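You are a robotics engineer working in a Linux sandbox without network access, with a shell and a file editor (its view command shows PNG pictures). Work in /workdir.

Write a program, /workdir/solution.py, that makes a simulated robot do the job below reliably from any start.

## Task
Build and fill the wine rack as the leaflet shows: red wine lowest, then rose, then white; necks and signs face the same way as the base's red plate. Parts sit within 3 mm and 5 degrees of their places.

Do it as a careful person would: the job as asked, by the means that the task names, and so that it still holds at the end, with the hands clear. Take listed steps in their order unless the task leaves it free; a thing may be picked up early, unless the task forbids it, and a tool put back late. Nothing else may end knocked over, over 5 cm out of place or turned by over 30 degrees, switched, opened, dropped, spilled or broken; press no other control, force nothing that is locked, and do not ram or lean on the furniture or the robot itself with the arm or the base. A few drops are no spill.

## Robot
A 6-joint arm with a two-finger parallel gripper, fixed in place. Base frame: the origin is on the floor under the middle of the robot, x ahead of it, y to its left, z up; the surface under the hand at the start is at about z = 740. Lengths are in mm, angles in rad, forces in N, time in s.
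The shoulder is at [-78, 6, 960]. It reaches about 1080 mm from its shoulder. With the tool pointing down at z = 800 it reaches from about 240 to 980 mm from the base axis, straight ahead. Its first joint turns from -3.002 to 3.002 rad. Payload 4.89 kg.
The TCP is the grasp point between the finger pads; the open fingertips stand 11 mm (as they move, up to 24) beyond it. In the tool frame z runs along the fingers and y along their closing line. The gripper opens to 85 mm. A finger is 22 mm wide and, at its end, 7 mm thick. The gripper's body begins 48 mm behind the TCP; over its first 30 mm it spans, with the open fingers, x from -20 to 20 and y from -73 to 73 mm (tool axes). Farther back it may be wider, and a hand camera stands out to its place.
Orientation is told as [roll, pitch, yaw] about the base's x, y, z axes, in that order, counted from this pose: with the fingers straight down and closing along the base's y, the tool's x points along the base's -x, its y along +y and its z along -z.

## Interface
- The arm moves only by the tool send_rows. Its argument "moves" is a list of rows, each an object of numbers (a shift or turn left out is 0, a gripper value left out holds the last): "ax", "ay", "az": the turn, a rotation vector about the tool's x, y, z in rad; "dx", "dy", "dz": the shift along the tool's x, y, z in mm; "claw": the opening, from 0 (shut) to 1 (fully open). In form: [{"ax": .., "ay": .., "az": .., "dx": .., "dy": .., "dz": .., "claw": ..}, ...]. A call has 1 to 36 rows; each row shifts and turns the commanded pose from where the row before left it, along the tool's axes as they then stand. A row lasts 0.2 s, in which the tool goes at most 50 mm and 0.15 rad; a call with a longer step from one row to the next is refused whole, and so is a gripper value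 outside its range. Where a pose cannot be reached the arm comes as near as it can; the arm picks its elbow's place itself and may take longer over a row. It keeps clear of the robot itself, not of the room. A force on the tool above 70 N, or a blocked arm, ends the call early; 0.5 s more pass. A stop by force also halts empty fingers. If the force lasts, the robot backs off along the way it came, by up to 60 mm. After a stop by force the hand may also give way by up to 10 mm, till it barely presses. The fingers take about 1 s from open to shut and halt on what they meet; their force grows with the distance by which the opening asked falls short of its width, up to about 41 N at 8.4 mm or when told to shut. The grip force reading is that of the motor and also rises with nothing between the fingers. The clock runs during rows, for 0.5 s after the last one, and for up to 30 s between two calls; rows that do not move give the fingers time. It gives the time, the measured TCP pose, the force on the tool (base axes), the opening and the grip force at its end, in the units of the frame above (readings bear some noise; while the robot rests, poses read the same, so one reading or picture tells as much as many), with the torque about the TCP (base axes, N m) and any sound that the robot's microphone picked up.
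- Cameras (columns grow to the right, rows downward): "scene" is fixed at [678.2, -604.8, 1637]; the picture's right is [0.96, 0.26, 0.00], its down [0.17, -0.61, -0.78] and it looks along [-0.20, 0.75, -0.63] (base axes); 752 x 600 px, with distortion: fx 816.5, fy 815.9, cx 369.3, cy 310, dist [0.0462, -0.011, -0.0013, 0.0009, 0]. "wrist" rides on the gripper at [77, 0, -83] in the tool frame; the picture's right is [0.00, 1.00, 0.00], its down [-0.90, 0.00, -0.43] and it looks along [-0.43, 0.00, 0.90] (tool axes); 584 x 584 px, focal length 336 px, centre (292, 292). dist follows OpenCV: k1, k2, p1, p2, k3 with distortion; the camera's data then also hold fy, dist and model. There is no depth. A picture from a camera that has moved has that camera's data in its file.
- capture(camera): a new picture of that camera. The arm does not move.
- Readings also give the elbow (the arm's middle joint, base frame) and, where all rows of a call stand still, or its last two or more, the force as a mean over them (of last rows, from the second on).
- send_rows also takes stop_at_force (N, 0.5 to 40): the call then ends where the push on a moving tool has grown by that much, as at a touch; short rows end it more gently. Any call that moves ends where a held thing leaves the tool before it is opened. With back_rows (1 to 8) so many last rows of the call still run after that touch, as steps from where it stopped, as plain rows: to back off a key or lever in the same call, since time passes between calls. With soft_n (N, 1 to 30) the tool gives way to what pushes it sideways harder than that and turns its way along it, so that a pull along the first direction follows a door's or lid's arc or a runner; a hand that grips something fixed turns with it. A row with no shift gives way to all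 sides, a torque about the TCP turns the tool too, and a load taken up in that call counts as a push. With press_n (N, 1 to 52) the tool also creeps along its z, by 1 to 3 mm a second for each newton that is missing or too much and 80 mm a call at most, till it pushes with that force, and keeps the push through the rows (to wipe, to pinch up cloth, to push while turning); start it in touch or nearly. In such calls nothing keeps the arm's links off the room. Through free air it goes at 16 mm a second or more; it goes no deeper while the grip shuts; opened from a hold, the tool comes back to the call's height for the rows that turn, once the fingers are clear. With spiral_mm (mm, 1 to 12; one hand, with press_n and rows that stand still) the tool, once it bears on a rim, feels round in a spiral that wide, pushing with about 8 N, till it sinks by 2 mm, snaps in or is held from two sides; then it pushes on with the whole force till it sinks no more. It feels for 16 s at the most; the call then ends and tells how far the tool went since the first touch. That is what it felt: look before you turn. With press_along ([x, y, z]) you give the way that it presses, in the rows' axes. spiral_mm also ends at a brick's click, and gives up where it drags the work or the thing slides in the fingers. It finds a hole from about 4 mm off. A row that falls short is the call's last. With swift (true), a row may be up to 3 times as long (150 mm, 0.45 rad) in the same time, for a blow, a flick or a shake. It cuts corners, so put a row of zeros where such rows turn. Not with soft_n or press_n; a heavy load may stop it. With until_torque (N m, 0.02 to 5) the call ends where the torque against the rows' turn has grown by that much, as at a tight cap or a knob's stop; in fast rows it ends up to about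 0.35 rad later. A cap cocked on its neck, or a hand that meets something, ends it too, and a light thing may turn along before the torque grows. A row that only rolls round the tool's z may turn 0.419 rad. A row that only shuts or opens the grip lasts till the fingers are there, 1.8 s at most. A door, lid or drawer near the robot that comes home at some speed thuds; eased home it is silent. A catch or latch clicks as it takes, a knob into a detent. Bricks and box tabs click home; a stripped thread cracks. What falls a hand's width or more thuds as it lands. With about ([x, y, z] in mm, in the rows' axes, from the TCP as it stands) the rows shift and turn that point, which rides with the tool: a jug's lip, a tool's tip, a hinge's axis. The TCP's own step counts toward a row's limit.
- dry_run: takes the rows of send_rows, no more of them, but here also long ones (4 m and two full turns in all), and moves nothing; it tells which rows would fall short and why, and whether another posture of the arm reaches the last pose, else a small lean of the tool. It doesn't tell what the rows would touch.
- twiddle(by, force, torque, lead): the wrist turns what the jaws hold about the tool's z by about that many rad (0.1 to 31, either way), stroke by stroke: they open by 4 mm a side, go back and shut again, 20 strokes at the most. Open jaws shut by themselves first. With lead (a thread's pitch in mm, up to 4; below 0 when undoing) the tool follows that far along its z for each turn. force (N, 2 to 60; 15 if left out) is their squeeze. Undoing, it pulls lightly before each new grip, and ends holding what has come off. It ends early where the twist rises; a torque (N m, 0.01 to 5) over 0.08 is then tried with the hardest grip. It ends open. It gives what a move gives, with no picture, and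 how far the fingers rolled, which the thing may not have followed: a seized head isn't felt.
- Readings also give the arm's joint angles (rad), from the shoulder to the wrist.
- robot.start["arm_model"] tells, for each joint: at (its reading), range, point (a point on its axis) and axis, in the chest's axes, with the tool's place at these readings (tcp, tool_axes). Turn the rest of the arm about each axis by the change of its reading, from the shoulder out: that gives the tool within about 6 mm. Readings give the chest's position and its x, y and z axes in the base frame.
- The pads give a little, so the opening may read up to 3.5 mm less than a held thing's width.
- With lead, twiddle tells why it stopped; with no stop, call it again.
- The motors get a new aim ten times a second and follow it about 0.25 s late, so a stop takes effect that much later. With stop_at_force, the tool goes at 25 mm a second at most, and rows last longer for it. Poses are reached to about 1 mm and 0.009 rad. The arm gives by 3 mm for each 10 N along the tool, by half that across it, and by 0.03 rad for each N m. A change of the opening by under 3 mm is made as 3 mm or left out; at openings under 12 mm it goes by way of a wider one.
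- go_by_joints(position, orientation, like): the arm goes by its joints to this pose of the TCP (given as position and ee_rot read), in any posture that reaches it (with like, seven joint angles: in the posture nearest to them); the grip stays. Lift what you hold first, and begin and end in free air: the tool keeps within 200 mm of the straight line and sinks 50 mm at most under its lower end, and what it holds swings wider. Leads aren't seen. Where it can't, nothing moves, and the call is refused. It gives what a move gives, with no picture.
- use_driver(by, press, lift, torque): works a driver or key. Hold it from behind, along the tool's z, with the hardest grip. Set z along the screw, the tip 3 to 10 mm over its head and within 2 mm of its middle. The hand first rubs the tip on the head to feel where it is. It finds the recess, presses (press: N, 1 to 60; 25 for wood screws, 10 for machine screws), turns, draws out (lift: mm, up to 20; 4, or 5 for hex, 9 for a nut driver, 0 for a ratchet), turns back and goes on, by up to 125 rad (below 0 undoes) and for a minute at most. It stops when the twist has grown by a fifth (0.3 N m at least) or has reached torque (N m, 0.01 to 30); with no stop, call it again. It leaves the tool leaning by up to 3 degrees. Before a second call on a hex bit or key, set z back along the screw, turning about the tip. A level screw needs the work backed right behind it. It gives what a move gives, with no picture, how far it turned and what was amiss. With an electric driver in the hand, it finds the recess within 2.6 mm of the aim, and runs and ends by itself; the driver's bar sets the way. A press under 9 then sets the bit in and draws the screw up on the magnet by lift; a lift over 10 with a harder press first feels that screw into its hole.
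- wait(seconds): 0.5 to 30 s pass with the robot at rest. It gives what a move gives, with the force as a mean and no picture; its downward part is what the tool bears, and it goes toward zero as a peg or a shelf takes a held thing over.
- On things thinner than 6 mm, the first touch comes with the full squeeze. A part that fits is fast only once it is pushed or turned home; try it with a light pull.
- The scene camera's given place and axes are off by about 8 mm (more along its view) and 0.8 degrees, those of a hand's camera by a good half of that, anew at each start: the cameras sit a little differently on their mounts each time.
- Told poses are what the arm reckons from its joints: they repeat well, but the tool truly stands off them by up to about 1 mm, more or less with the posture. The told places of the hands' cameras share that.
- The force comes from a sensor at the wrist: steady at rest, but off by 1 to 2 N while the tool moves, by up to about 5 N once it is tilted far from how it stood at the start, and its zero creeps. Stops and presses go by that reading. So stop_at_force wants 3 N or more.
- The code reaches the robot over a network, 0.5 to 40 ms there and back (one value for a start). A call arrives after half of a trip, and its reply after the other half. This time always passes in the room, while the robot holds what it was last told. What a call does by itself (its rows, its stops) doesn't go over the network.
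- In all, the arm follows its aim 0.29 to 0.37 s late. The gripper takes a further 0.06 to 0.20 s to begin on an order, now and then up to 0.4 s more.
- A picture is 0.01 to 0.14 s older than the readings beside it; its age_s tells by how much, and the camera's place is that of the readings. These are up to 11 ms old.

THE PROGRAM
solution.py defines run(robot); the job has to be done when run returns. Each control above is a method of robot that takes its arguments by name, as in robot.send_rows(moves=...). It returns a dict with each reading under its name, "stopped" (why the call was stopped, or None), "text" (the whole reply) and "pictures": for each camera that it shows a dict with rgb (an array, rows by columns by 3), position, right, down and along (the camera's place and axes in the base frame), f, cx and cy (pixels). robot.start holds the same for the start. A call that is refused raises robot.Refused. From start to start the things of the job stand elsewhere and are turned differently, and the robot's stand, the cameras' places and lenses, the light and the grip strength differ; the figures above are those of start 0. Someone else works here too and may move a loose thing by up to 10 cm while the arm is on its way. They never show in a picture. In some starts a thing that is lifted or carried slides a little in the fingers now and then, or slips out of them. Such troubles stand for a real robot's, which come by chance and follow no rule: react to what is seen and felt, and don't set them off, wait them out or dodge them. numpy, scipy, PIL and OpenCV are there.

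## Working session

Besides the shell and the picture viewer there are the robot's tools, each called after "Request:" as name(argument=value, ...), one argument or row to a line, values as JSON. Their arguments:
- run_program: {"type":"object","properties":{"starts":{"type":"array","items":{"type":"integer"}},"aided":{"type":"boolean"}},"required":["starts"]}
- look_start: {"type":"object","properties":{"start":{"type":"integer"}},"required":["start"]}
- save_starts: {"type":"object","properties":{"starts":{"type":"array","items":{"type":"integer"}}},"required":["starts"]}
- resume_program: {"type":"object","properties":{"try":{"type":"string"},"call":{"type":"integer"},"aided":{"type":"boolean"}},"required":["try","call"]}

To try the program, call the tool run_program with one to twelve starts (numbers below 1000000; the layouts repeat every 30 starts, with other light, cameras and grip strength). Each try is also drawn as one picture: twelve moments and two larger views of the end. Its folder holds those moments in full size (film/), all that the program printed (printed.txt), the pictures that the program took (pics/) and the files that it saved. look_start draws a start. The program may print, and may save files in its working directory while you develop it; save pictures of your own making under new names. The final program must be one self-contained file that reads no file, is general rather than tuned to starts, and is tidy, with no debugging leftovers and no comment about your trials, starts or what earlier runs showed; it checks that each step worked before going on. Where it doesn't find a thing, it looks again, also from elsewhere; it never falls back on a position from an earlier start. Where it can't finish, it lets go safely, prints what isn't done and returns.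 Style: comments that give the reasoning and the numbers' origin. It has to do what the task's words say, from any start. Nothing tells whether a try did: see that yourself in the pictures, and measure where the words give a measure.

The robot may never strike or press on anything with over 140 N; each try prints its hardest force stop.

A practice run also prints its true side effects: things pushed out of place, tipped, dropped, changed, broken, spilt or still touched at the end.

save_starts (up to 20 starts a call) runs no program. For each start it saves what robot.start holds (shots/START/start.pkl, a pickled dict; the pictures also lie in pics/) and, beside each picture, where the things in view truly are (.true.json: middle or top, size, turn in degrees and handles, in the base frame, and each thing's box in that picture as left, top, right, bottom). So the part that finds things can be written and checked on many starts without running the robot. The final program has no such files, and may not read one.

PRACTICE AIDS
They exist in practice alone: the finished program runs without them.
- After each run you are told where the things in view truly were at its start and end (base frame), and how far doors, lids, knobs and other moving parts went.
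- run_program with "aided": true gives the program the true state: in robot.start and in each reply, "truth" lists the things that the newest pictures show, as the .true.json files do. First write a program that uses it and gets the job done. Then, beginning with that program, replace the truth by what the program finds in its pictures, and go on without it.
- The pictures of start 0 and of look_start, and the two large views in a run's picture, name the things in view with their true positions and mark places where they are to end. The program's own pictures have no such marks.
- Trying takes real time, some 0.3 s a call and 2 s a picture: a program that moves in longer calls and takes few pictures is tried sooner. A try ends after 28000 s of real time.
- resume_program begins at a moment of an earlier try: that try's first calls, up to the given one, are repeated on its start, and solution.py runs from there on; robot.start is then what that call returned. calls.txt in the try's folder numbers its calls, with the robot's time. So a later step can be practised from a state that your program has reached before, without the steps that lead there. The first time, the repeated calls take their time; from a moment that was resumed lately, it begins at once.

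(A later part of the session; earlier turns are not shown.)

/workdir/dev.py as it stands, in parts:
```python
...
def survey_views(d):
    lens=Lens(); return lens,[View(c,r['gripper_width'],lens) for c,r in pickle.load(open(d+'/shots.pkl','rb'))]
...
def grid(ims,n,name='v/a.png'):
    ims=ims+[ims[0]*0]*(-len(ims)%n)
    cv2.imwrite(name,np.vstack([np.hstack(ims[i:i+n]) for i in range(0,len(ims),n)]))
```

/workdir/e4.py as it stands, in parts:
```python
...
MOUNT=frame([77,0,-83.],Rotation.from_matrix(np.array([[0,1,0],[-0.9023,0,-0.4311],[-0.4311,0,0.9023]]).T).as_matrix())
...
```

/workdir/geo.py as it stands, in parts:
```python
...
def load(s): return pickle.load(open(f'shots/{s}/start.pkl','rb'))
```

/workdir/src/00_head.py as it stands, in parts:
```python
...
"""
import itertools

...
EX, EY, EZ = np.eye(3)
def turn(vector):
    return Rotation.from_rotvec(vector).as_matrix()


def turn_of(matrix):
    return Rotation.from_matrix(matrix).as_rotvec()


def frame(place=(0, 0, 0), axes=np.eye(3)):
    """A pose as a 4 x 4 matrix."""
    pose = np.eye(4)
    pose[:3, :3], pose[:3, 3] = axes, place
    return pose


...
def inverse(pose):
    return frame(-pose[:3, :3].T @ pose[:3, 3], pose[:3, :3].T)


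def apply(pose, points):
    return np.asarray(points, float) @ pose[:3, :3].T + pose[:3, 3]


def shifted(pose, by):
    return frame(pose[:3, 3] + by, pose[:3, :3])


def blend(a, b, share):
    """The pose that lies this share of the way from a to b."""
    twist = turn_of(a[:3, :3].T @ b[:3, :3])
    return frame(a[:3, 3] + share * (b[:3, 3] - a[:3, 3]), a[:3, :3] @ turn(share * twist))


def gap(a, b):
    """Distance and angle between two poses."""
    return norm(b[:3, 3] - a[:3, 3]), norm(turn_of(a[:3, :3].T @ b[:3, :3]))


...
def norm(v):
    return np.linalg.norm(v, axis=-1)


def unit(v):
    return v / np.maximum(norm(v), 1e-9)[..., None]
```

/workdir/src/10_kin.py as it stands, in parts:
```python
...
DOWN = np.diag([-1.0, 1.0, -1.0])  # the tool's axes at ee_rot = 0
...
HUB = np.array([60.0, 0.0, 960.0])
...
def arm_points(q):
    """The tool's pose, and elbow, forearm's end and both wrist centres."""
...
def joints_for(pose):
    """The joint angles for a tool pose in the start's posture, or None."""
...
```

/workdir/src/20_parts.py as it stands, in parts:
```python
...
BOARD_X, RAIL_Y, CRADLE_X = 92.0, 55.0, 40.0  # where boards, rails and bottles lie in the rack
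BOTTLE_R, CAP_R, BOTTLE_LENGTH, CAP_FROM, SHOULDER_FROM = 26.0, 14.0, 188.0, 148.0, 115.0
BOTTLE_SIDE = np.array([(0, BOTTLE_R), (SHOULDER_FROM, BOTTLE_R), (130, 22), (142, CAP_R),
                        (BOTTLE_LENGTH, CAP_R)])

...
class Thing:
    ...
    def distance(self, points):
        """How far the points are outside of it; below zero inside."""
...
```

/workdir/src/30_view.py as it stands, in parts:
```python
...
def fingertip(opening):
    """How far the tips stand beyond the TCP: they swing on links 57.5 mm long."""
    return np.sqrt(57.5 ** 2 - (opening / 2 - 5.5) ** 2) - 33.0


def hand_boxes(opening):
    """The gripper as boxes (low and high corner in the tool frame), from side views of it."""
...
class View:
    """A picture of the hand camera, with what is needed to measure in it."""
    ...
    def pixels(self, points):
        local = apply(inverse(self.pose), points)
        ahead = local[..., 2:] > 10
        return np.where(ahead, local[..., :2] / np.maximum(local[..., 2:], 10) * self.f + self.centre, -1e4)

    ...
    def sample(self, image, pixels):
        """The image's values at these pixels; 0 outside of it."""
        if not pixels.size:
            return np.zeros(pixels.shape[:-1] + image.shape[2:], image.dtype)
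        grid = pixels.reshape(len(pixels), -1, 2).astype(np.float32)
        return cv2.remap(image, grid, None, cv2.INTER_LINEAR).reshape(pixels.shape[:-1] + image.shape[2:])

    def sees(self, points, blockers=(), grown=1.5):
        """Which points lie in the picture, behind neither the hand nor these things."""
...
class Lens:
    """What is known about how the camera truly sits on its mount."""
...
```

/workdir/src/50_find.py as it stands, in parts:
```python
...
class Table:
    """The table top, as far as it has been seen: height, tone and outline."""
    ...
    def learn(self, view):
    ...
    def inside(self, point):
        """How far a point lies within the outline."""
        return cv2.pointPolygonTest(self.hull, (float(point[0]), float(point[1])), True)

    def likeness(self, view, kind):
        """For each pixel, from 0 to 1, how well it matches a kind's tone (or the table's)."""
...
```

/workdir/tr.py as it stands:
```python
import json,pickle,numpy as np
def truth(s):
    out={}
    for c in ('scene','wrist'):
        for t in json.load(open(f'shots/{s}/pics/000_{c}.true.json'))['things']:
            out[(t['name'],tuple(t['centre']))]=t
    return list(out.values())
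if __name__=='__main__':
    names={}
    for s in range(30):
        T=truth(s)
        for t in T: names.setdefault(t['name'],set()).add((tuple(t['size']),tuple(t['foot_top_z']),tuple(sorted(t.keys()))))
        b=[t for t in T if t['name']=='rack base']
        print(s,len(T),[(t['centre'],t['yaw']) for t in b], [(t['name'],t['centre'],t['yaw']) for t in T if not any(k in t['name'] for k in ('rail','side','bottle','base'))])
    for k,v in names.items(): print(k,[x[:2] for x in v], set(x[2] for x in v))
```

View /workdir/v/a.png

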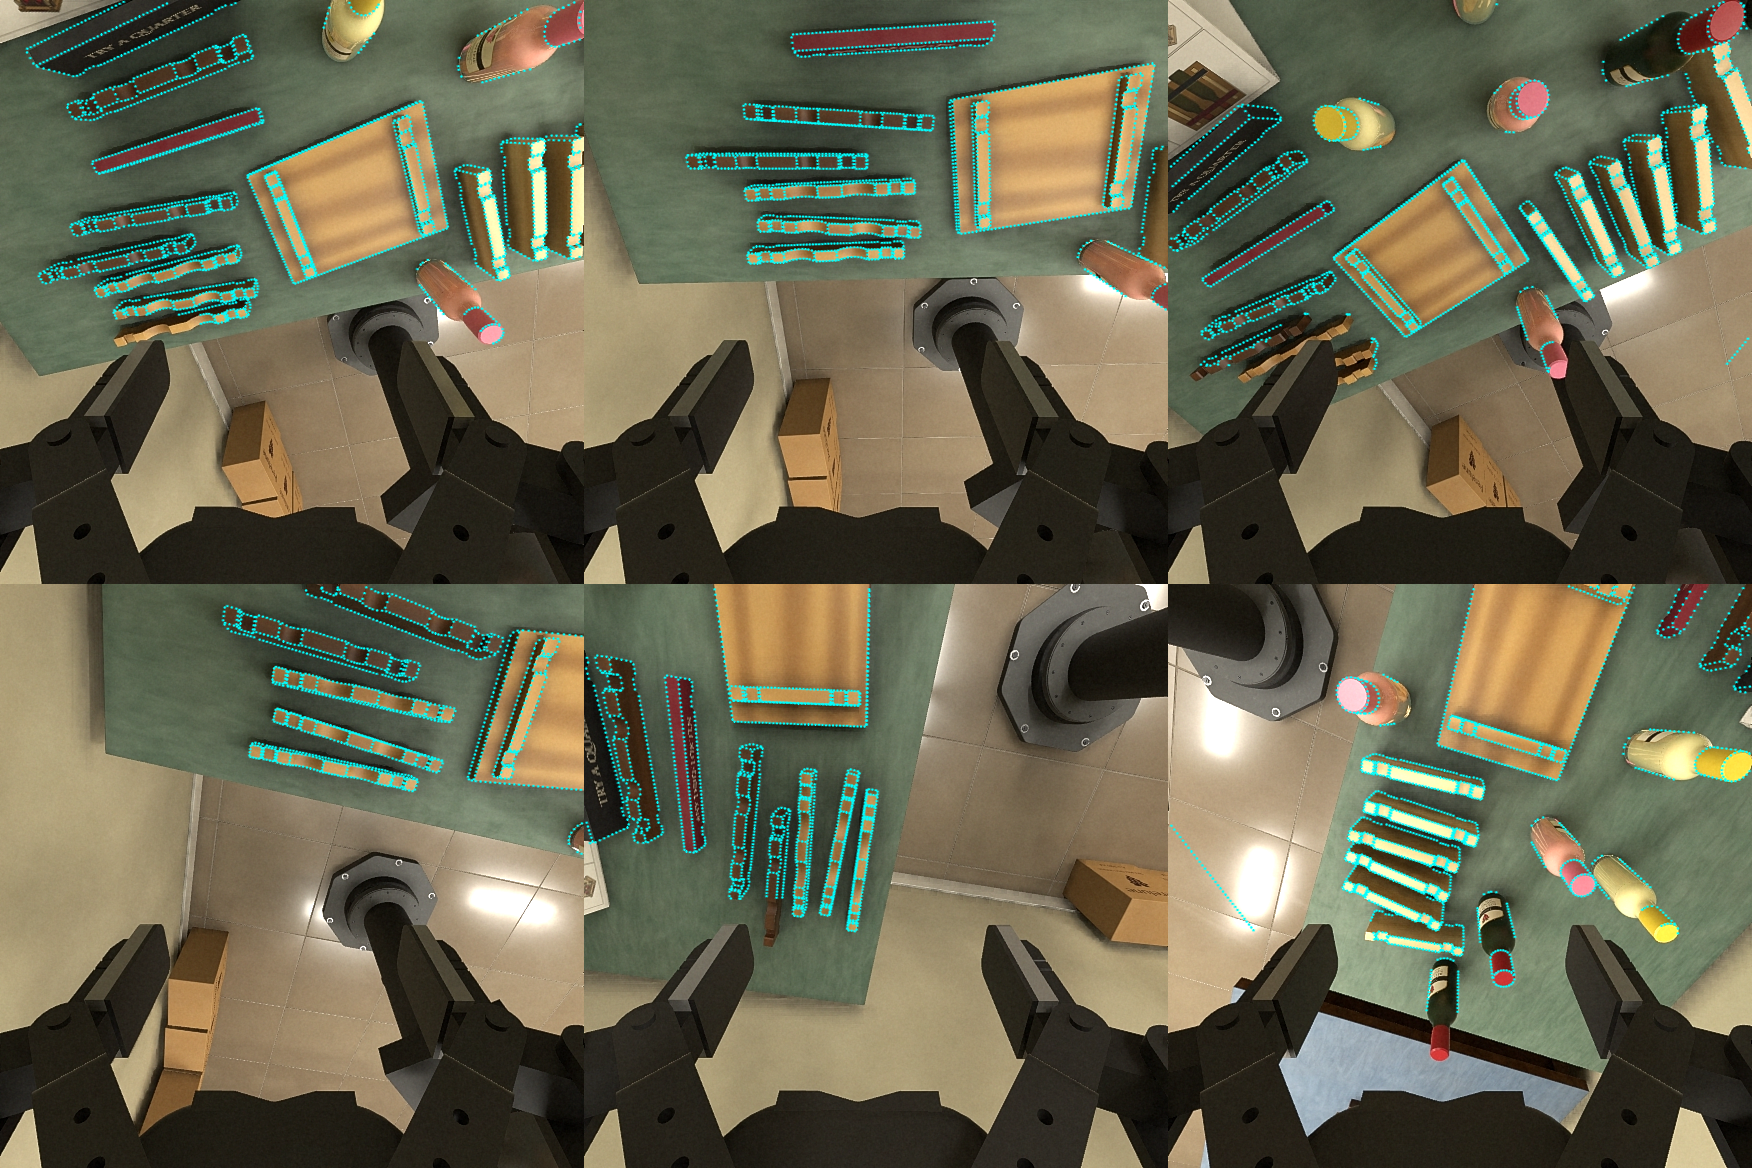

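```bash
cd /workdir && python - <<'E'
import pickle,cv2,numpy as np
S=pickle.load(open('runs/006_start0/shots.pkl','rb'))
a=S[9]['pictures']['wrist']['rgb'];b=S[4]['pictures']['wrist']['rgb']
cv2.imwrite('/tmp/p9.png',a[:,:,::-1]);cv2.imwrite('/tmp/p4.png',b[:,:,::-1])
cv2.imwrite('v/b.png',cv2.resize(np.hstack([a,b])[:,:,::-1],None,fx=1.4,fy=1.4,interpolation=cv2.INTER_CUBIC))
E
```

```text
(no output)
```

View /workdir/v/b.png

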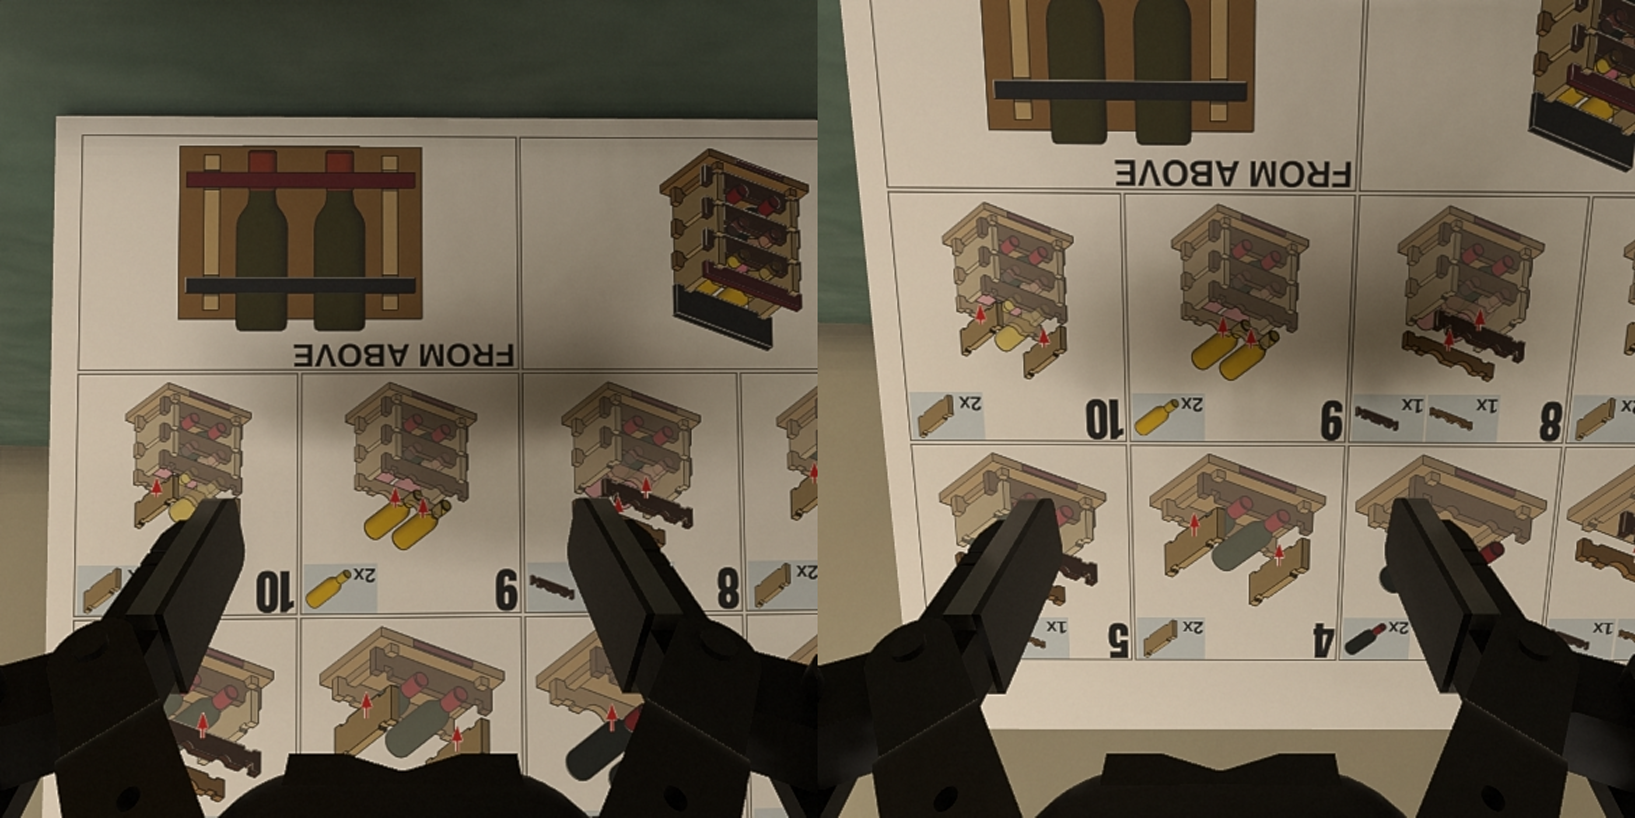

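```bash
cd /workdir && python - <<'E'
import cv2,numpy as np
np.set_printoptions(legacy='1.25')
a=cv2.imread('/tmp/p9.png').astype('f4')
def edges(x0,x1,y0=98,y1=245):
    p=a[y0:y1,x0:x1].mean(1); g=np.linalg.norm(p[2:]-p[:-2],axis=1)
    o=[]
    for i in range(1,len(g)-1):
        if g[i]>g[i-1] and g[i]>=g[i+1] and g[i]>12: o.append(round(y0+1+i+.5*(g[i-1]-g[i+1])/(g[i-1]-2*g[i]+g[i+1]),2))
    return o
print('base',edges(161,166),edges(211,218),edges(265,272))
print('bottle',edges(183,192),edges(238,247))
print('board',edges(149,153))
c=a[95:245,120:310]; cv2.imwrite('v/b.png',cv2.resize(np.clip(c*2,0,255).astype('u1'),None,fx=6,fy=6,interpolation=cv2.INTER_CUBIC))
E
```

```text
base [103.61, 122.16, 134.0, 198.52, 209.25, 228.03] [103.38, 122.21, 132.19, 134.23, 198.62, 209.26, 228.01] [104.48, 122.3, 134.38, 198.72, 209.28, 227.99]
bottle [103.25, 106.79, 108.86, 122.08, 132.04, 134.05, 136.01, 197.06, 198.95, 208.67, 236.1] [103.48, 106.97, 109.56, 122.13, 134.02, 136.0, 197.04, 198.96, 208.63, 236.04]
board [103.59, 109.42, 110.93, 120.57, 122.78, 135.44, 195.32, 198.62, 210.19, 220.32, 228.03]
```

View /workdir/v/b.png

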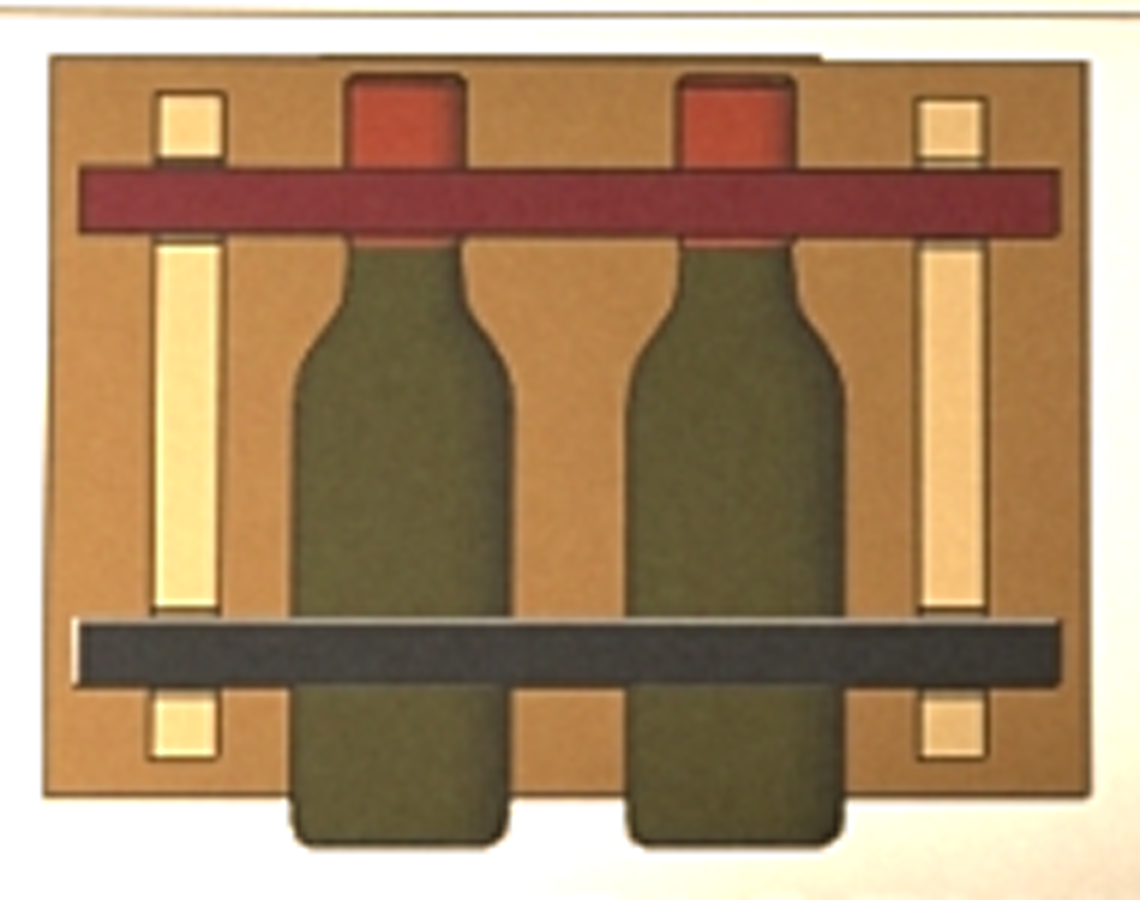

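```bash
cd /workdir && cat > t8.py <<'E'
from dev import *
for s in range(0,30,3):
    st=pickle.load(open(f'shots/{s}/start.pkl','rb'))
    q=np.array(st['joint angles']); 
    P=frame(st['position'],Rotation.from_euler('xyz',st['ee_rot']).as_matrix()@DOWN)
    print(s,st['chest position'],np.array(st['position']),np.abs(joints_for(P)-q[[0,1,3,4,5,6]]).max().round(4))
cal=pickle.load(open('cal.pkl','rb'))
ims=[]
for s in (30,34,42,59):
    lens,views=survey_views(f'runs/009_start{s}'); lens.offset=cal[s][0]
    table=Table(740.)
    for v in views: table.learn(v)
    xs=np.arange(-1300,1500,4.);X,Y=np.meshgrid(xs,xs[::-1]+100)
    G=np.dstack([X,Y,X*0]); tot=np.zeros(X.shape+(3,)); n=np.zeros(X.shape)+1e-3
    for v in views:
        px=v.pixels(G); t=table.likeness(v,'table'); w=v.sample(v.free*(cv2.dilate((t>.3).astype('u1'),np.ones((15,15)))==0),px).astype('f4'); tot+=v.sample(v.rgb,px)*w[...,None]; n+=w
    im=np.clip(tot/n[...,None]*1.3,0,255)[:,:,::-1].astype('u1').copy()
    cv2.polylines(im,[np.c_[(table.hull[:,0]+1300)/4,(1596-table.hull[:,1])/4].astype('i4')],True,(0,0,255),1)
    ims.append(im)
grid(ims,2)
E
python t8.py
```

```text
0 [0.1, -0.1, 960.0] [ -52.8  501.8 1001.2] 0.0013
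3 [0.1, 0.3, 959.9] [ 306.1  453.6 1025.3] 0.001
6 [0.1, -0.0, 960.1] [ 122.7  435.3 1083.7] 0.0011
9 [-0.0, 0.2, 959.9] [ 444.2  -51.5 1052. ] 0.0014
12 [0.0, 0.1, 959.9] [ 536.6  132.3 1036.7] 0.0006
15 [0.1, -0.0, 960.0] [ 559.4   32.9 1068.1] 0.0011
18 [0.3, 0.0, 960.0] [ 395.4  184.2 1049.6] 0.0011
21 [0.0, -0.1, 959.9] [ 332.3  432.8 1023.4] 0.0018
24 [-0.2, 0.0, 960.0] [ 430.9  338.  1048.3] 0.0017
27 [-0.0, -0.0, 960.0] [ 558.4  250.4 1058.4] 0.001
```

View /workdir/v/a.png

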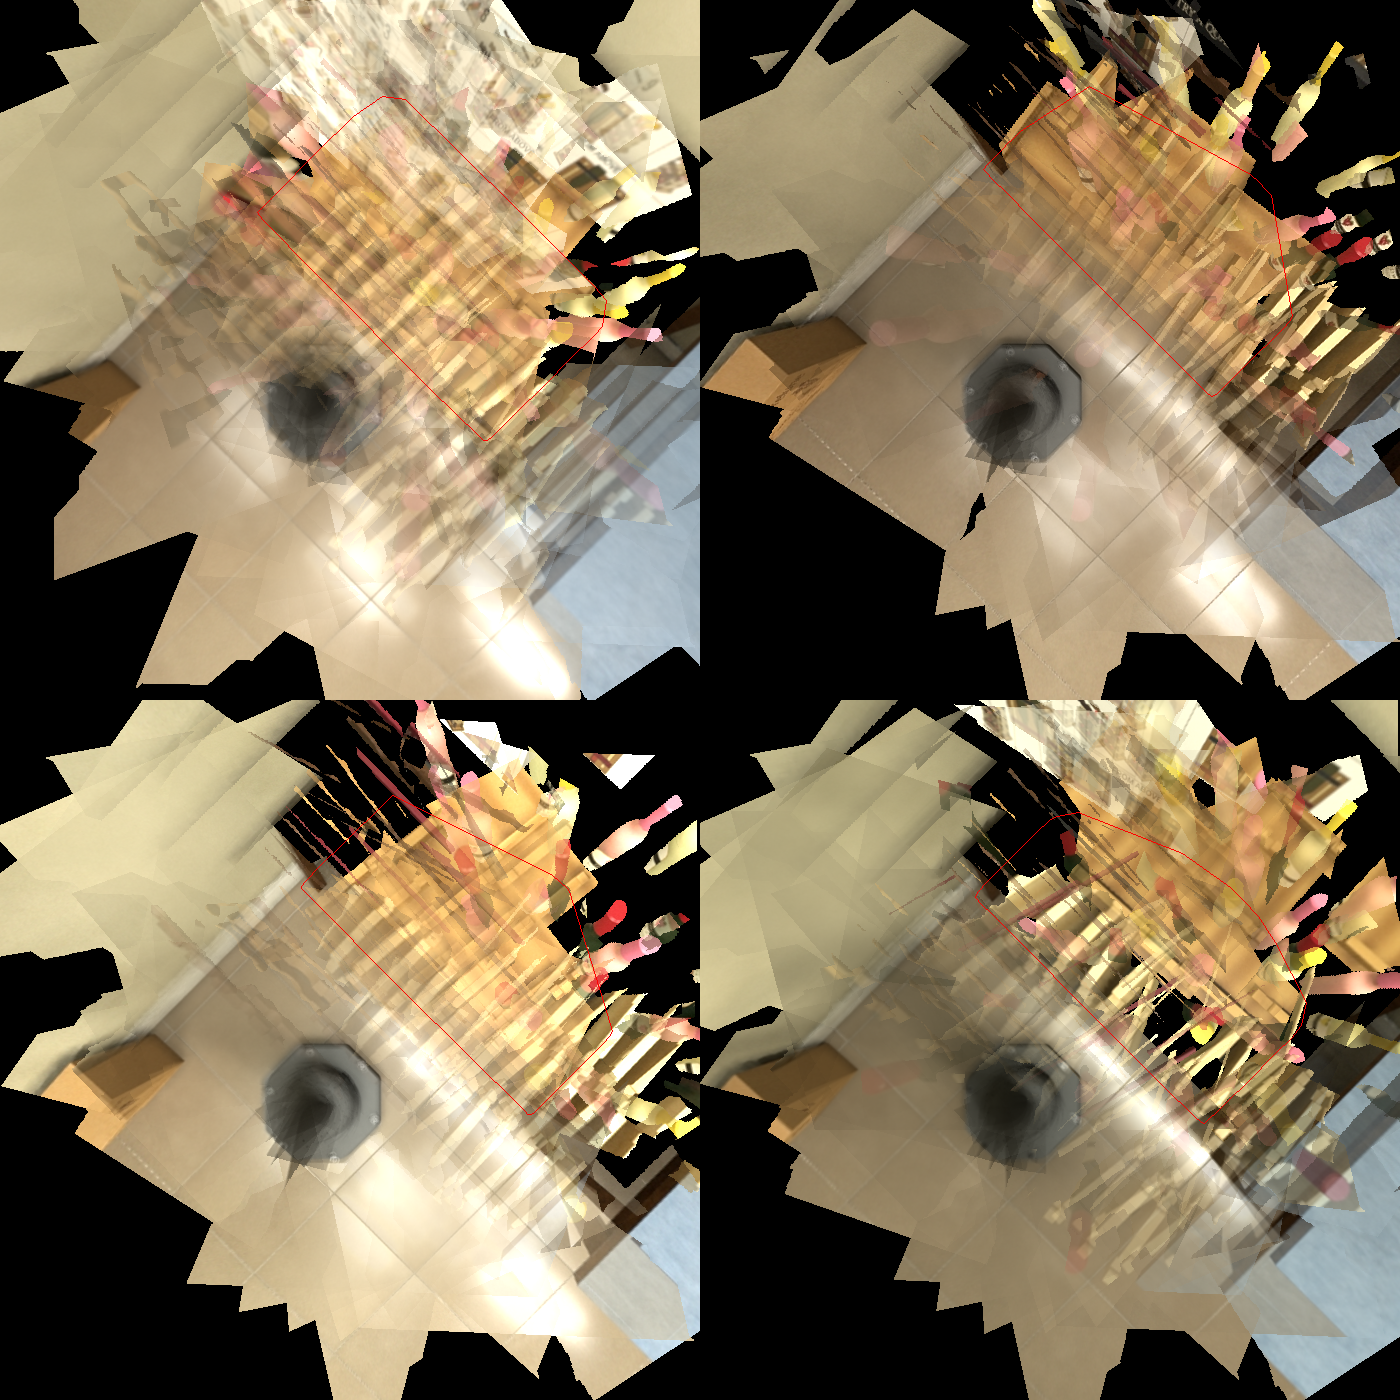

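```bash
cd /workdir && python - <<'E'
s=open('src/20_parts.py').read()
s=s.replace("26.0, 14.0, 188.0, 148.0, 115.0","26.0, 14.0, 188.0, 147.0, 110.0")
s=s.replace("""(SHOULDER_FROM, BOTTLE_R), (130, 22), (142, CAP_R),
                        (BOTTLE_LENGTH, CAP_R)])""","""(SHOULDER_FROM, BOTTLE_R), (120, 23), (131, 16), (138, CAP_R),
                        (BOTTLE_LENGTH, CAP_R)])""")
open('src/20_parts.py','w').write(s)
E
cat > src/60_arm.py <<'E'
# ---------------------------------------------------------------- moving the arm

ROW = np.array([46.0, 0.138])  # a row's shift and turn, a little under the limits of 50 mm and 0.15 rad
MAX_ROWS = 36


class Setback(Exception):
    """A step went wrong in a way that another try may mend."""


def eased(poses, pace):
    """Runs of row poses along a path, each of which starts and ends slowly and fits a call."""
    steps = np.array([gap(a, b) for a, b in zip(poses, poses[1:])])
    length = np.r_[0, np.cumsum((steps / ROW).max(1) + 1e-6)] / pace
    count = int(np.ceil(length[-1] / (MAX_ROWS - 4)))
    rows = np.arange(np.ceil(length[-1] / count) + 2)
    speed = np.minimum(np.minimum(rows + 1, len(rows) - rows), 3)
    runs = []
    for k in range(count):
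        marks = np.interp((k + np.cumsum(speed) / speed.sum()) * length[-1] / count, length, range(len(poses)))
        before = np.minimum(marks.astype(int), len(poses) - 2)
        runs.append([blend(poses[i], poses[i + 1], mark - i) for i, mark in zip(before, marks)])
    return runs


class Arm:
    """Turns poses into rows. Rows are relative, so each call starts from the measured pose."""

    def __init__(self, robot):
        self.robot, self.reading = robot, robot.start

    @property
    def pose(self):
        return frame(self.reading["position"], Rotation.from_euler("xyz", self.reading["ee_rot"]).as_matrix() @ DOWN)

    @property
    def opening(self):
        return float(np.clip(self.reading["gripper_width"], 0, MAX_OPENING))

    @property
    def force(self):
        return np.array(self.reading["contact_force"])

    def send(self, poses, opening=None, **options):
        """One call through these poses; returns why it was stopped, or None."""
        rows = []
        for a, b in zip([self.pose] + poses, poses):
            step = inverse(a) @ b
            rows.append(dict(zip(("dx", "dy", "dz", "ax", "ay", "az"),
                                 map(float, [*step[:3, 3], *turn_of(step[:3, :3])]))))
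        if opening is not None:
            rows[0]["claw"] = opening / MAX_OPENING
        self.reading = self.robot.send_rows(moves=rows, **options)
        return self.reading["stopped"]

    def follow(self, legs, opening=None, pace=1.0):
        """Goes along legs (lists of poses) through free air, slowing down between them."""
        calls, last = [[]], self.pose
        for leg in legs:
            for run in eased([last] + leg, pace):
                if len(calls[-1]) + len(run) >= MAX_ROWS:
                    calls.append([])
                calls[-1] += run
            last = leg[-1]
        calls[-1].append(last)  # a still row, so that a picture finds the arm at rest
        for poses in calls:
            stopped, opening = self.send(poses, opening), None
            if stopped:
                raise Setback(f"the arm was stopped: {stopped}")
        if gap(self.pose, last)[0] > 8:
            raise Setback("the arm fell short of its aim")

    def line(self, goal, opening=None, pace=0.6):
        self.follow([[goal]], opening, pace)

    def feel(self, goal, step=5.0, force=5.0):
        """Goes straight toward the goal till something resists; returns why it stopped, or None."""
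        start = self.pose
        shift, angle = gap(start, goal)
        count = int(np.clip(np.ceil(max(shift / step, angle / 0.03)), 1, MAX_ROWS))
        return self.send([blend(start, goal, (k + 1) / count) for k in range(count)], stop_at_force=force)

    def grip(self, opening):
        """Drives the fingers; the second row covers the gripper's delay of up to 0.6 s."""
        self.send([self.pose] * 2, opening)

    def look(self, lens):
        return View(self.robot.capture(camera="wrist")["pictures"]["wrist"], self.opening, lens)


E
cat > src/70_space.py <<'E'
# ---------------------------------------------------------------- keeping clear

CAMERA_BOXES = [((60, -20, -124), (98, 20, -82)), ((35, -12, -128), (62, 12, -100))]  # with its bracket
# Least distances to other things: they grow with the doubt about each shape.
PAD_GAP, HAND_GAP, ARM_GAP, TRAVEL_GAP = 1.5, 5.0, 12.0, 20.0


def box_points(low, high, pitch):
    axes = [np.linspace(a, b, int(np.ceil((b - a) / pitch)) + 1) for a, b in zip(low, high)]
    return np.array(list(itertools.product(*axes)))


@functools.lru_cache(maxsize=None)
def hand_points(opening):
    """Points of the hand, closer together than a part is thick, and the gap that each needs."""
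    points = np.vstack([box_points(low, high, 15) for low, high in [*hand_boxes(opening), *CAMERA_BOXES]])
    return points, np.where(points[:, 2] > fingertip(opening) - 39, PAD_GAP, HAND_GAP)


def load_points(thing):
    """Points on a held thing, in its own axes."""
    if not thing.is_bottle:
        return box_points(thing.low, thing.high, 16)
    z, angle = np.meshgrid(np.linspace(0, BOTTLE_LENGTH, 12), np.linspace(0, 2 * np.pi, 8, endpoint=False))
    radius = np.interp(z, *BOTTLE_SIDE.T)
    return np.dstack([radius * np.cos(angle), radius * np.sin(angle), z]).reshape(-1, 3)


def arm_balls(q):
    """The tool's pose, and balls (centre, radius) that cover the links, as side views show them."""
    tool, elbow, end, first, second = arm_points(q)
    aside, ahead, axis = unit(first - end), unit(second - first), tool[:3, 2]
    links = [(HUB + 138 * aside, elbow + 138 * aside, 58, 11), (elbow - 20 * aside, elbow + 160 * aside, 62, 4),
             (elbow, end, 46, 12), (end - 25 * aside, first, 42, 6), (first - 25 * ahead, second, 42, 5),
             (second - 25 * axis, tool[:3, 3] - 112 * axis, 40, 7)]
    return tool, np.vstack([np.c_[np.linspace(a, b, count), np.full(count, radius)] for a, b, radius, count in links])


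LONG_LINKS = 26  # the first balls, up to the forearm's end: the hand itself can run into these


def straight(a, b, pitch=15.0):
    """Joint angles along a straight move, or None where it is out of reach."""
    path = [joints_for(blend(a, b, share)) for share in np.linspace(0, 1, int(gap(a, b)[0] / pitch) + 2)]
    if any(q is None for q in path) or np.abs(np.diff(path, axis=0)).max() > 0.5:
        return None
    return path


class Space:
    """What stands on the table, and ways for the arm past it."""

    def __init__(self, table):
        self.table, self.things = table, []

    def fence(self):
        """Half-planes round the table and the robot's own place: walls may stand just beyond."""
        angles = np.linspace(0, 2 * np.pi, 12, endpoint=False)
        points = HUB[:2] + 480 * np.c_[np.cos(angles), np.sin(angles)]
        hull = cv2.convexHull(np.vstack([points, self.table.hull]).astype(np.float32))
        corners = cv2.approxPolyDP(hull, 8, True)[:, 0].astype(float)
        inward = unit(np.roll(corners, -1, 0) - corners)[:, ::-1] * [-1, 1]
        inward *= np.sign(np.sum(inward * (HUB[:2] - corners), 1))[:, None]
        return inward, np.sum(inward * corners, 1)

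    def room(self, path, opening, load=None, floor=0.0, skip=()):
        """The least distance, beyond the gaps above, to anything along a path of joint angles.

        `load` is a held thing with its pose in the tool frame; the hand and the
        load also keep `floor` above the table. Distances count up to 40 mm.
        """
        tools, balls = map(np.array, zip(*map(arm_balls, path)))
        local, gaps = hand_points(round(opening))
        if load is not None:
            held = apply(load[1], load_points(load[0]))
            local, gaps = np.vstack([local, held]), np.r_[gaps, np.zeros(len(held))]
        hand = local @ tools[:, :3, :3].transpose(0, 2, 1) + tools[:, None, :3, 3]
        own = norm(hand[:, ::7, None] - balls[:, None, :LONG_LINKS, :3]) - balls[:, None, :LONG_LINKS, 3]
        points = np.concatenate([hand, balls[..., :3]], 1).reshape(-1, 3)
        gaps = np.tile(np.r_[gaps, balls[0, :, 3] + ARM_GAP], len(path))
        inward, offsets = self.fence()
        least = min(40.0, own.min() - HAND_GAP, (points[:, 2] - gaps).min() - self.table.z - floor,
                    ((points[:, :2] @ inward.T - offsets).min(1) - gaps).min() + 30)
        for thing in self.things:
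            if thing not in skip:
                corners = thing.corners()
                near = points[:, 2] - gaps < corners[:, 2].max() + least
                near[near] = norm(points[near] - thing.middle) - gaps[near] < norm(corners[0] - thing.middle) + least
                if near.any():
                    least = min(least, (thing.distance(points[near]) - gaps[near]).min())
        return least

    def exits(self, pose, opening, load, floor):
        """Ways from a pose straight up (or up and inward, where reach runs out) into free air."""
        here = joints_for(pose)
        if here is None:
            return []
        allowed = min(0.0, self.room([here], opening, load)) - 1
        inward = -unit((pose[:3, 3] - HUB) * [1, 1, 0])
        ways, path = [], [here]
        for _ in range(10):
            if self.room(path[-1:], opening, load, floor) >= TRAVEL_GAP:
                ways.append(path)
            for step in (40 * EZ, 35 * EZ + 25 * inward, 25 * EZ + 45 * inward):
                more = straight(pose, shifted(pose, step), 25)
                if more and abs(more[0][5] - path[-1][5]) < 0.5 and self.room(more, opening, load) >= allowed:
                    pose, path = shifted(pose, step), path + more[1:]
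                    break
            else:
                break
        return ways

    def route(self, start, goal, opening, load=None, floors=(0.0,)):
        """Legs of poses from start to goal: up, across by the joints, and down. None if there is no way."""
        for floor in floors:
            pairs = itertools.product(self.exits(start, opening, load, floor), self.exits(goal, opening, load, floor))
            for up, down in sorted(pairs, key=lambda pair: len(pair[0]) ** 2 + len(pair[1]) ** 2):
                # These joint steps move no point of the hand by much over 30 mm.
                count = int(np.abs((down[-1] - up[-1]) / [0.04, 0.04, 0.06, 0.1, 0.1, 0.15]).max()) + 2
                across = list(np.linspace(up[-1], down[-1], count))
                if all(self.room(across[k::3], opening, load, floor) >= TRAVEL_GAP - 1 for k in range(min(3, count))):
                    return [[arm_points(q)[0] for q in leg[1:]] for leg in (up, across, down[::-1]) if len(leg) > 1]
        return None


E
sed -i 's/^import itertools/import functools\nimport itertools/' src/00_head.py
cat > src/80_look.py <<'E'
# ---------------------------------------------------------------- looking round

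TABLE_Z = 740.0  # as the task gives it
TALLEST = 290.0  # nothing on the table is taller than the leaflet, with a margin
# The survey's rings round the arm's first axis: radius, the hand's turn and its outward lean.
# The turns differ so that the camera's mount can be fitted; the lean shows the far side.
RINGS = [(440, 1.4, 0.0), (640, -2.6, 0.0), (740, 0.0, 0.22)]


def camera_pose(eye, heading, lean=0.0):
    """The tool's pose that holds the camera at `eye`, looking down and toward the heading."""
    axes = turn(EZ * heading) @ turn(-EY * lean) @ DOWN
    return frame(eye - axes @ MOUNT[:3, 3], axes)


def effort(a, b):
    """Roughly how many rows it takes from one set of joint angles to another."""
    return norm((a - b) * [14, 14, 10, 7, 7, 7])


class Scout:
    """Keeps the model of the table true to what the camera sees."""

    def __init__(self, robot):
        self.arm, self.lens, self.table = Arm(robot), Lens(), Table(TABLE_Z)
        self.space = Space(self.table)
        self.things = self.space.things
        self.table.learn(View(robot.start["pictures"]["wrist"], self.arm.opening, self.lens))

    def look(self):
        return self.arm.look(self.lens)

    def tour(self, poses, floors):
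        """Takes a picture from each of the poses that is over the table, the nearest first."""
        views, todo = [], [(pose, joints_for(pose)) for pose in poses]
        todo = [(pose, q) for pose, q in todo if q is not None]
        while todo:
            here = joints_for(self.arm.pose)
            todo.sort(key=lambda item: effort(item[1], here))
            for k, (pose, q) in enumerate(todo):
                if views and self.table.inside(apply(pose, MOUNT[:3, 3])) < -40:
                    continue
                legs = self.space.route(self.arm.pose, pose, MAX_OPENING, floors=floors)
                if legs:
                    break
            else:
                break
            del todo[k]
            self.arm.follow(legs, MAX_OPENING)
            views.append(self.look())
            self.table.learn(views[-1])
        return views

    def survey(self, phase=0.0):
        """Pictures of the whole table from 510 mm above it, about 180 mm apart."""
        poses = []
        for radius, spin, lean in RINGS:
            for angle in np.arange(-2.8 + phase * 180 / radius, 2.8, 180 / radius):
                eye = np.array([HUB[0] + radius * np.cos(angle), radius * np.sin(angle), TABLE_Z + 510])
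                poses.append(camera_pose(eye, angle + spin, lean))
        return self.tour(poses, (TALLEST,))


E
cat > e5.py <<'E'
import pickle
def run(robot):
    shots=[]
    cap=robot.capture
    class R:
        start=robot.start; send_rows=staticmethod(robot.send_rows)
        def capture(self,**k):
            r=cap(**k); shots.append((r['pictures']['wrist'],sc.arm.reading)); return r
    sc=Scout(R())
    try: sc.survey()
    finally:
        print(len(shots),sc.arm.reading['clock'])
        pickle.dump([(c,{k:v for k,v in r.items() if k!='pictures'}) for c,r in shots],open('shots.pkl','wb'))
E
cat > fake.py <<'E'
from dev import *
class Fake:
    """kinematic stand-in with blank pictures"""
    def __init__(s,st): s.start=st; s.P=frame(st['position'],Rotation.from_euler('xyz',st['ee_rot']).as_matrix()@DOWN); s.t=0; s.w=85.
    def send_rows(s,moves,**k):
        assert 1<=len(moves)<=36
        for m in moves:
            d=np.array([m[k] for k in('dx','dy','dz')]);a=np.array([m[k] for k in('ax','ay','az')])
            assert norm(d)<=50 and norm(a)<=.15,(d,a)
            s.P=s.P@frame(d,turn(a)); s.w=m.get('claw',s.w/85)*85
        s.t+=.2*len(moves)+.5
        return dict(position=s.P[:3,3],ee_rot=Rotation.from_matrix(s.P[:3,:3]@DOWN).as_euler('xyz'),gripper_width=s.w,stopped=None,clock=s.t,contact_force=[0,0,0])
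if __name__=='__main__':
  for s in (0,4,12,29):
    st=pickle.load(open(f'shots/{s}/start.pkl','rb')); f=Fake(st); sc=Scout(f)
    lens,views=survey_views(f'runs/009_start{s+30}')
    print(sc.table.hull is not None)
    for v in views: sc.table.learn(v)
    sc.look=lambda:(print(f.P[:3,3].round(),end=' '),views[0])[1]
    t0=time.time(); n=len(sc.survey()); print('\n',n,f.t,time.time()-t0)
E
python fake.py
```

```text
True

 0 0 2.237330436706543
True

 0 0 2.2161107063293457
True

 0 0 2.250324010848999
True

 0 0 2.3883233070373535
```

```bash
cd /workdir && python - <<'E'
s=open('src/70_space.py').read()
s=s.replace("""        least = min(40.0, own.min() - HAND_GAP, (points[:, 2] - gaps).min() - self.table.z - floor,
                    ((points""","""        least = min(40.0, own.min() - HAND_GAP, (points[:, 2] - gaps).min() - self.table.z,
                    hand[..., 2].min() - self.table.z - floor, ((points""")
open('src/70_space.py','w').write(s)
E
python fake.py
```

```text
True
[  27.  574. 1167.] [ 187.  561. 1167.] [ 338.  503. 1167.] [ 467.  407. 1167.] [ 564.  278. 1167.] [ 621.  127. 1167.] [ 634.  -34. 1167.] [ 602. -192. 1167.] [ 888.  100. 1186.] [ 840.  296. 1186.] [ 745.  475. 1186.] [ 611.  626. 1186.] [ 444.  741. 1186.] [ 254.  811. 1186.] [  53.  834. 1186.] [-148.  808. 1186.] [ -75.  439. 1167.] [ 111.  456. 1167.] [ 288.  398. 1167.] [ 428.  275. 1167.] [ 507.  106. 1167.] 
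 21 57.600000000000016 1.601201057434082
True
[ 428.  275. 1167.] [ 745.  475. 1186.] [ 611.  626. 1186.] [ 444.  741. 1186.] [ 254.  811. 1186.] [  53.  834. 1186.] [ 840.  296. 1186.] [ 888.  100. 1186.] [ 621.  127. 1167.] [ 564.  278. 1167.] [ 467.  407. 1167.] [ 338.  503. 1167.] [ 187.  561. 1167.] [ 634.  -34. 1167.] 
 14 46.599999999999994 1.104905605316162
True
[ 507.  106. 1167.] [ 888.  100. 1186.] [ 888. -103. 1186.] [ 840.  296. 1186.] [ 745.  475. 1186.] [ 611.  626. 1186.] [ 444.  741. 1186.] [ 254.  811. 1186.] [  53.  834. 1186.] [ 187.  561. 1167.] [ 338.  503. 1167.] [ 467.  407. 1167.] [ 564.  278. 1167.] [ 621.  127. 1167.] [ 634.  -34. 1167.] 
 15 41.699999999999996 1.1659493446350098
True
[ 564.  278. 1167.] [ 621.  127. 1167.] [ 634.  -34. 1167.] [ 467.  407. 1167.] [ 338.  503. 1167.] [ 187.  561. 1167.] [  27.  574. 1167.] [  53.  834. 1186.] [ 254.  811. 1186.] [ 444.  741. 1186.] [ 611.  626. 1186.] [ 745.  475. 1186.] [ 840.  296. 1186.] [ 888.  100. 1186.] [ 428.  275. 1167.] [ 288.  398. 1167.] [ 111.  456. 1167.] [-148.  808. 1186.] 
 18 48.40000000000001 1.3900377750396729
```

```bash
cd /workdir && cat src/*.py e5.py > solution.py && echo ok
```

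```text
ok
```

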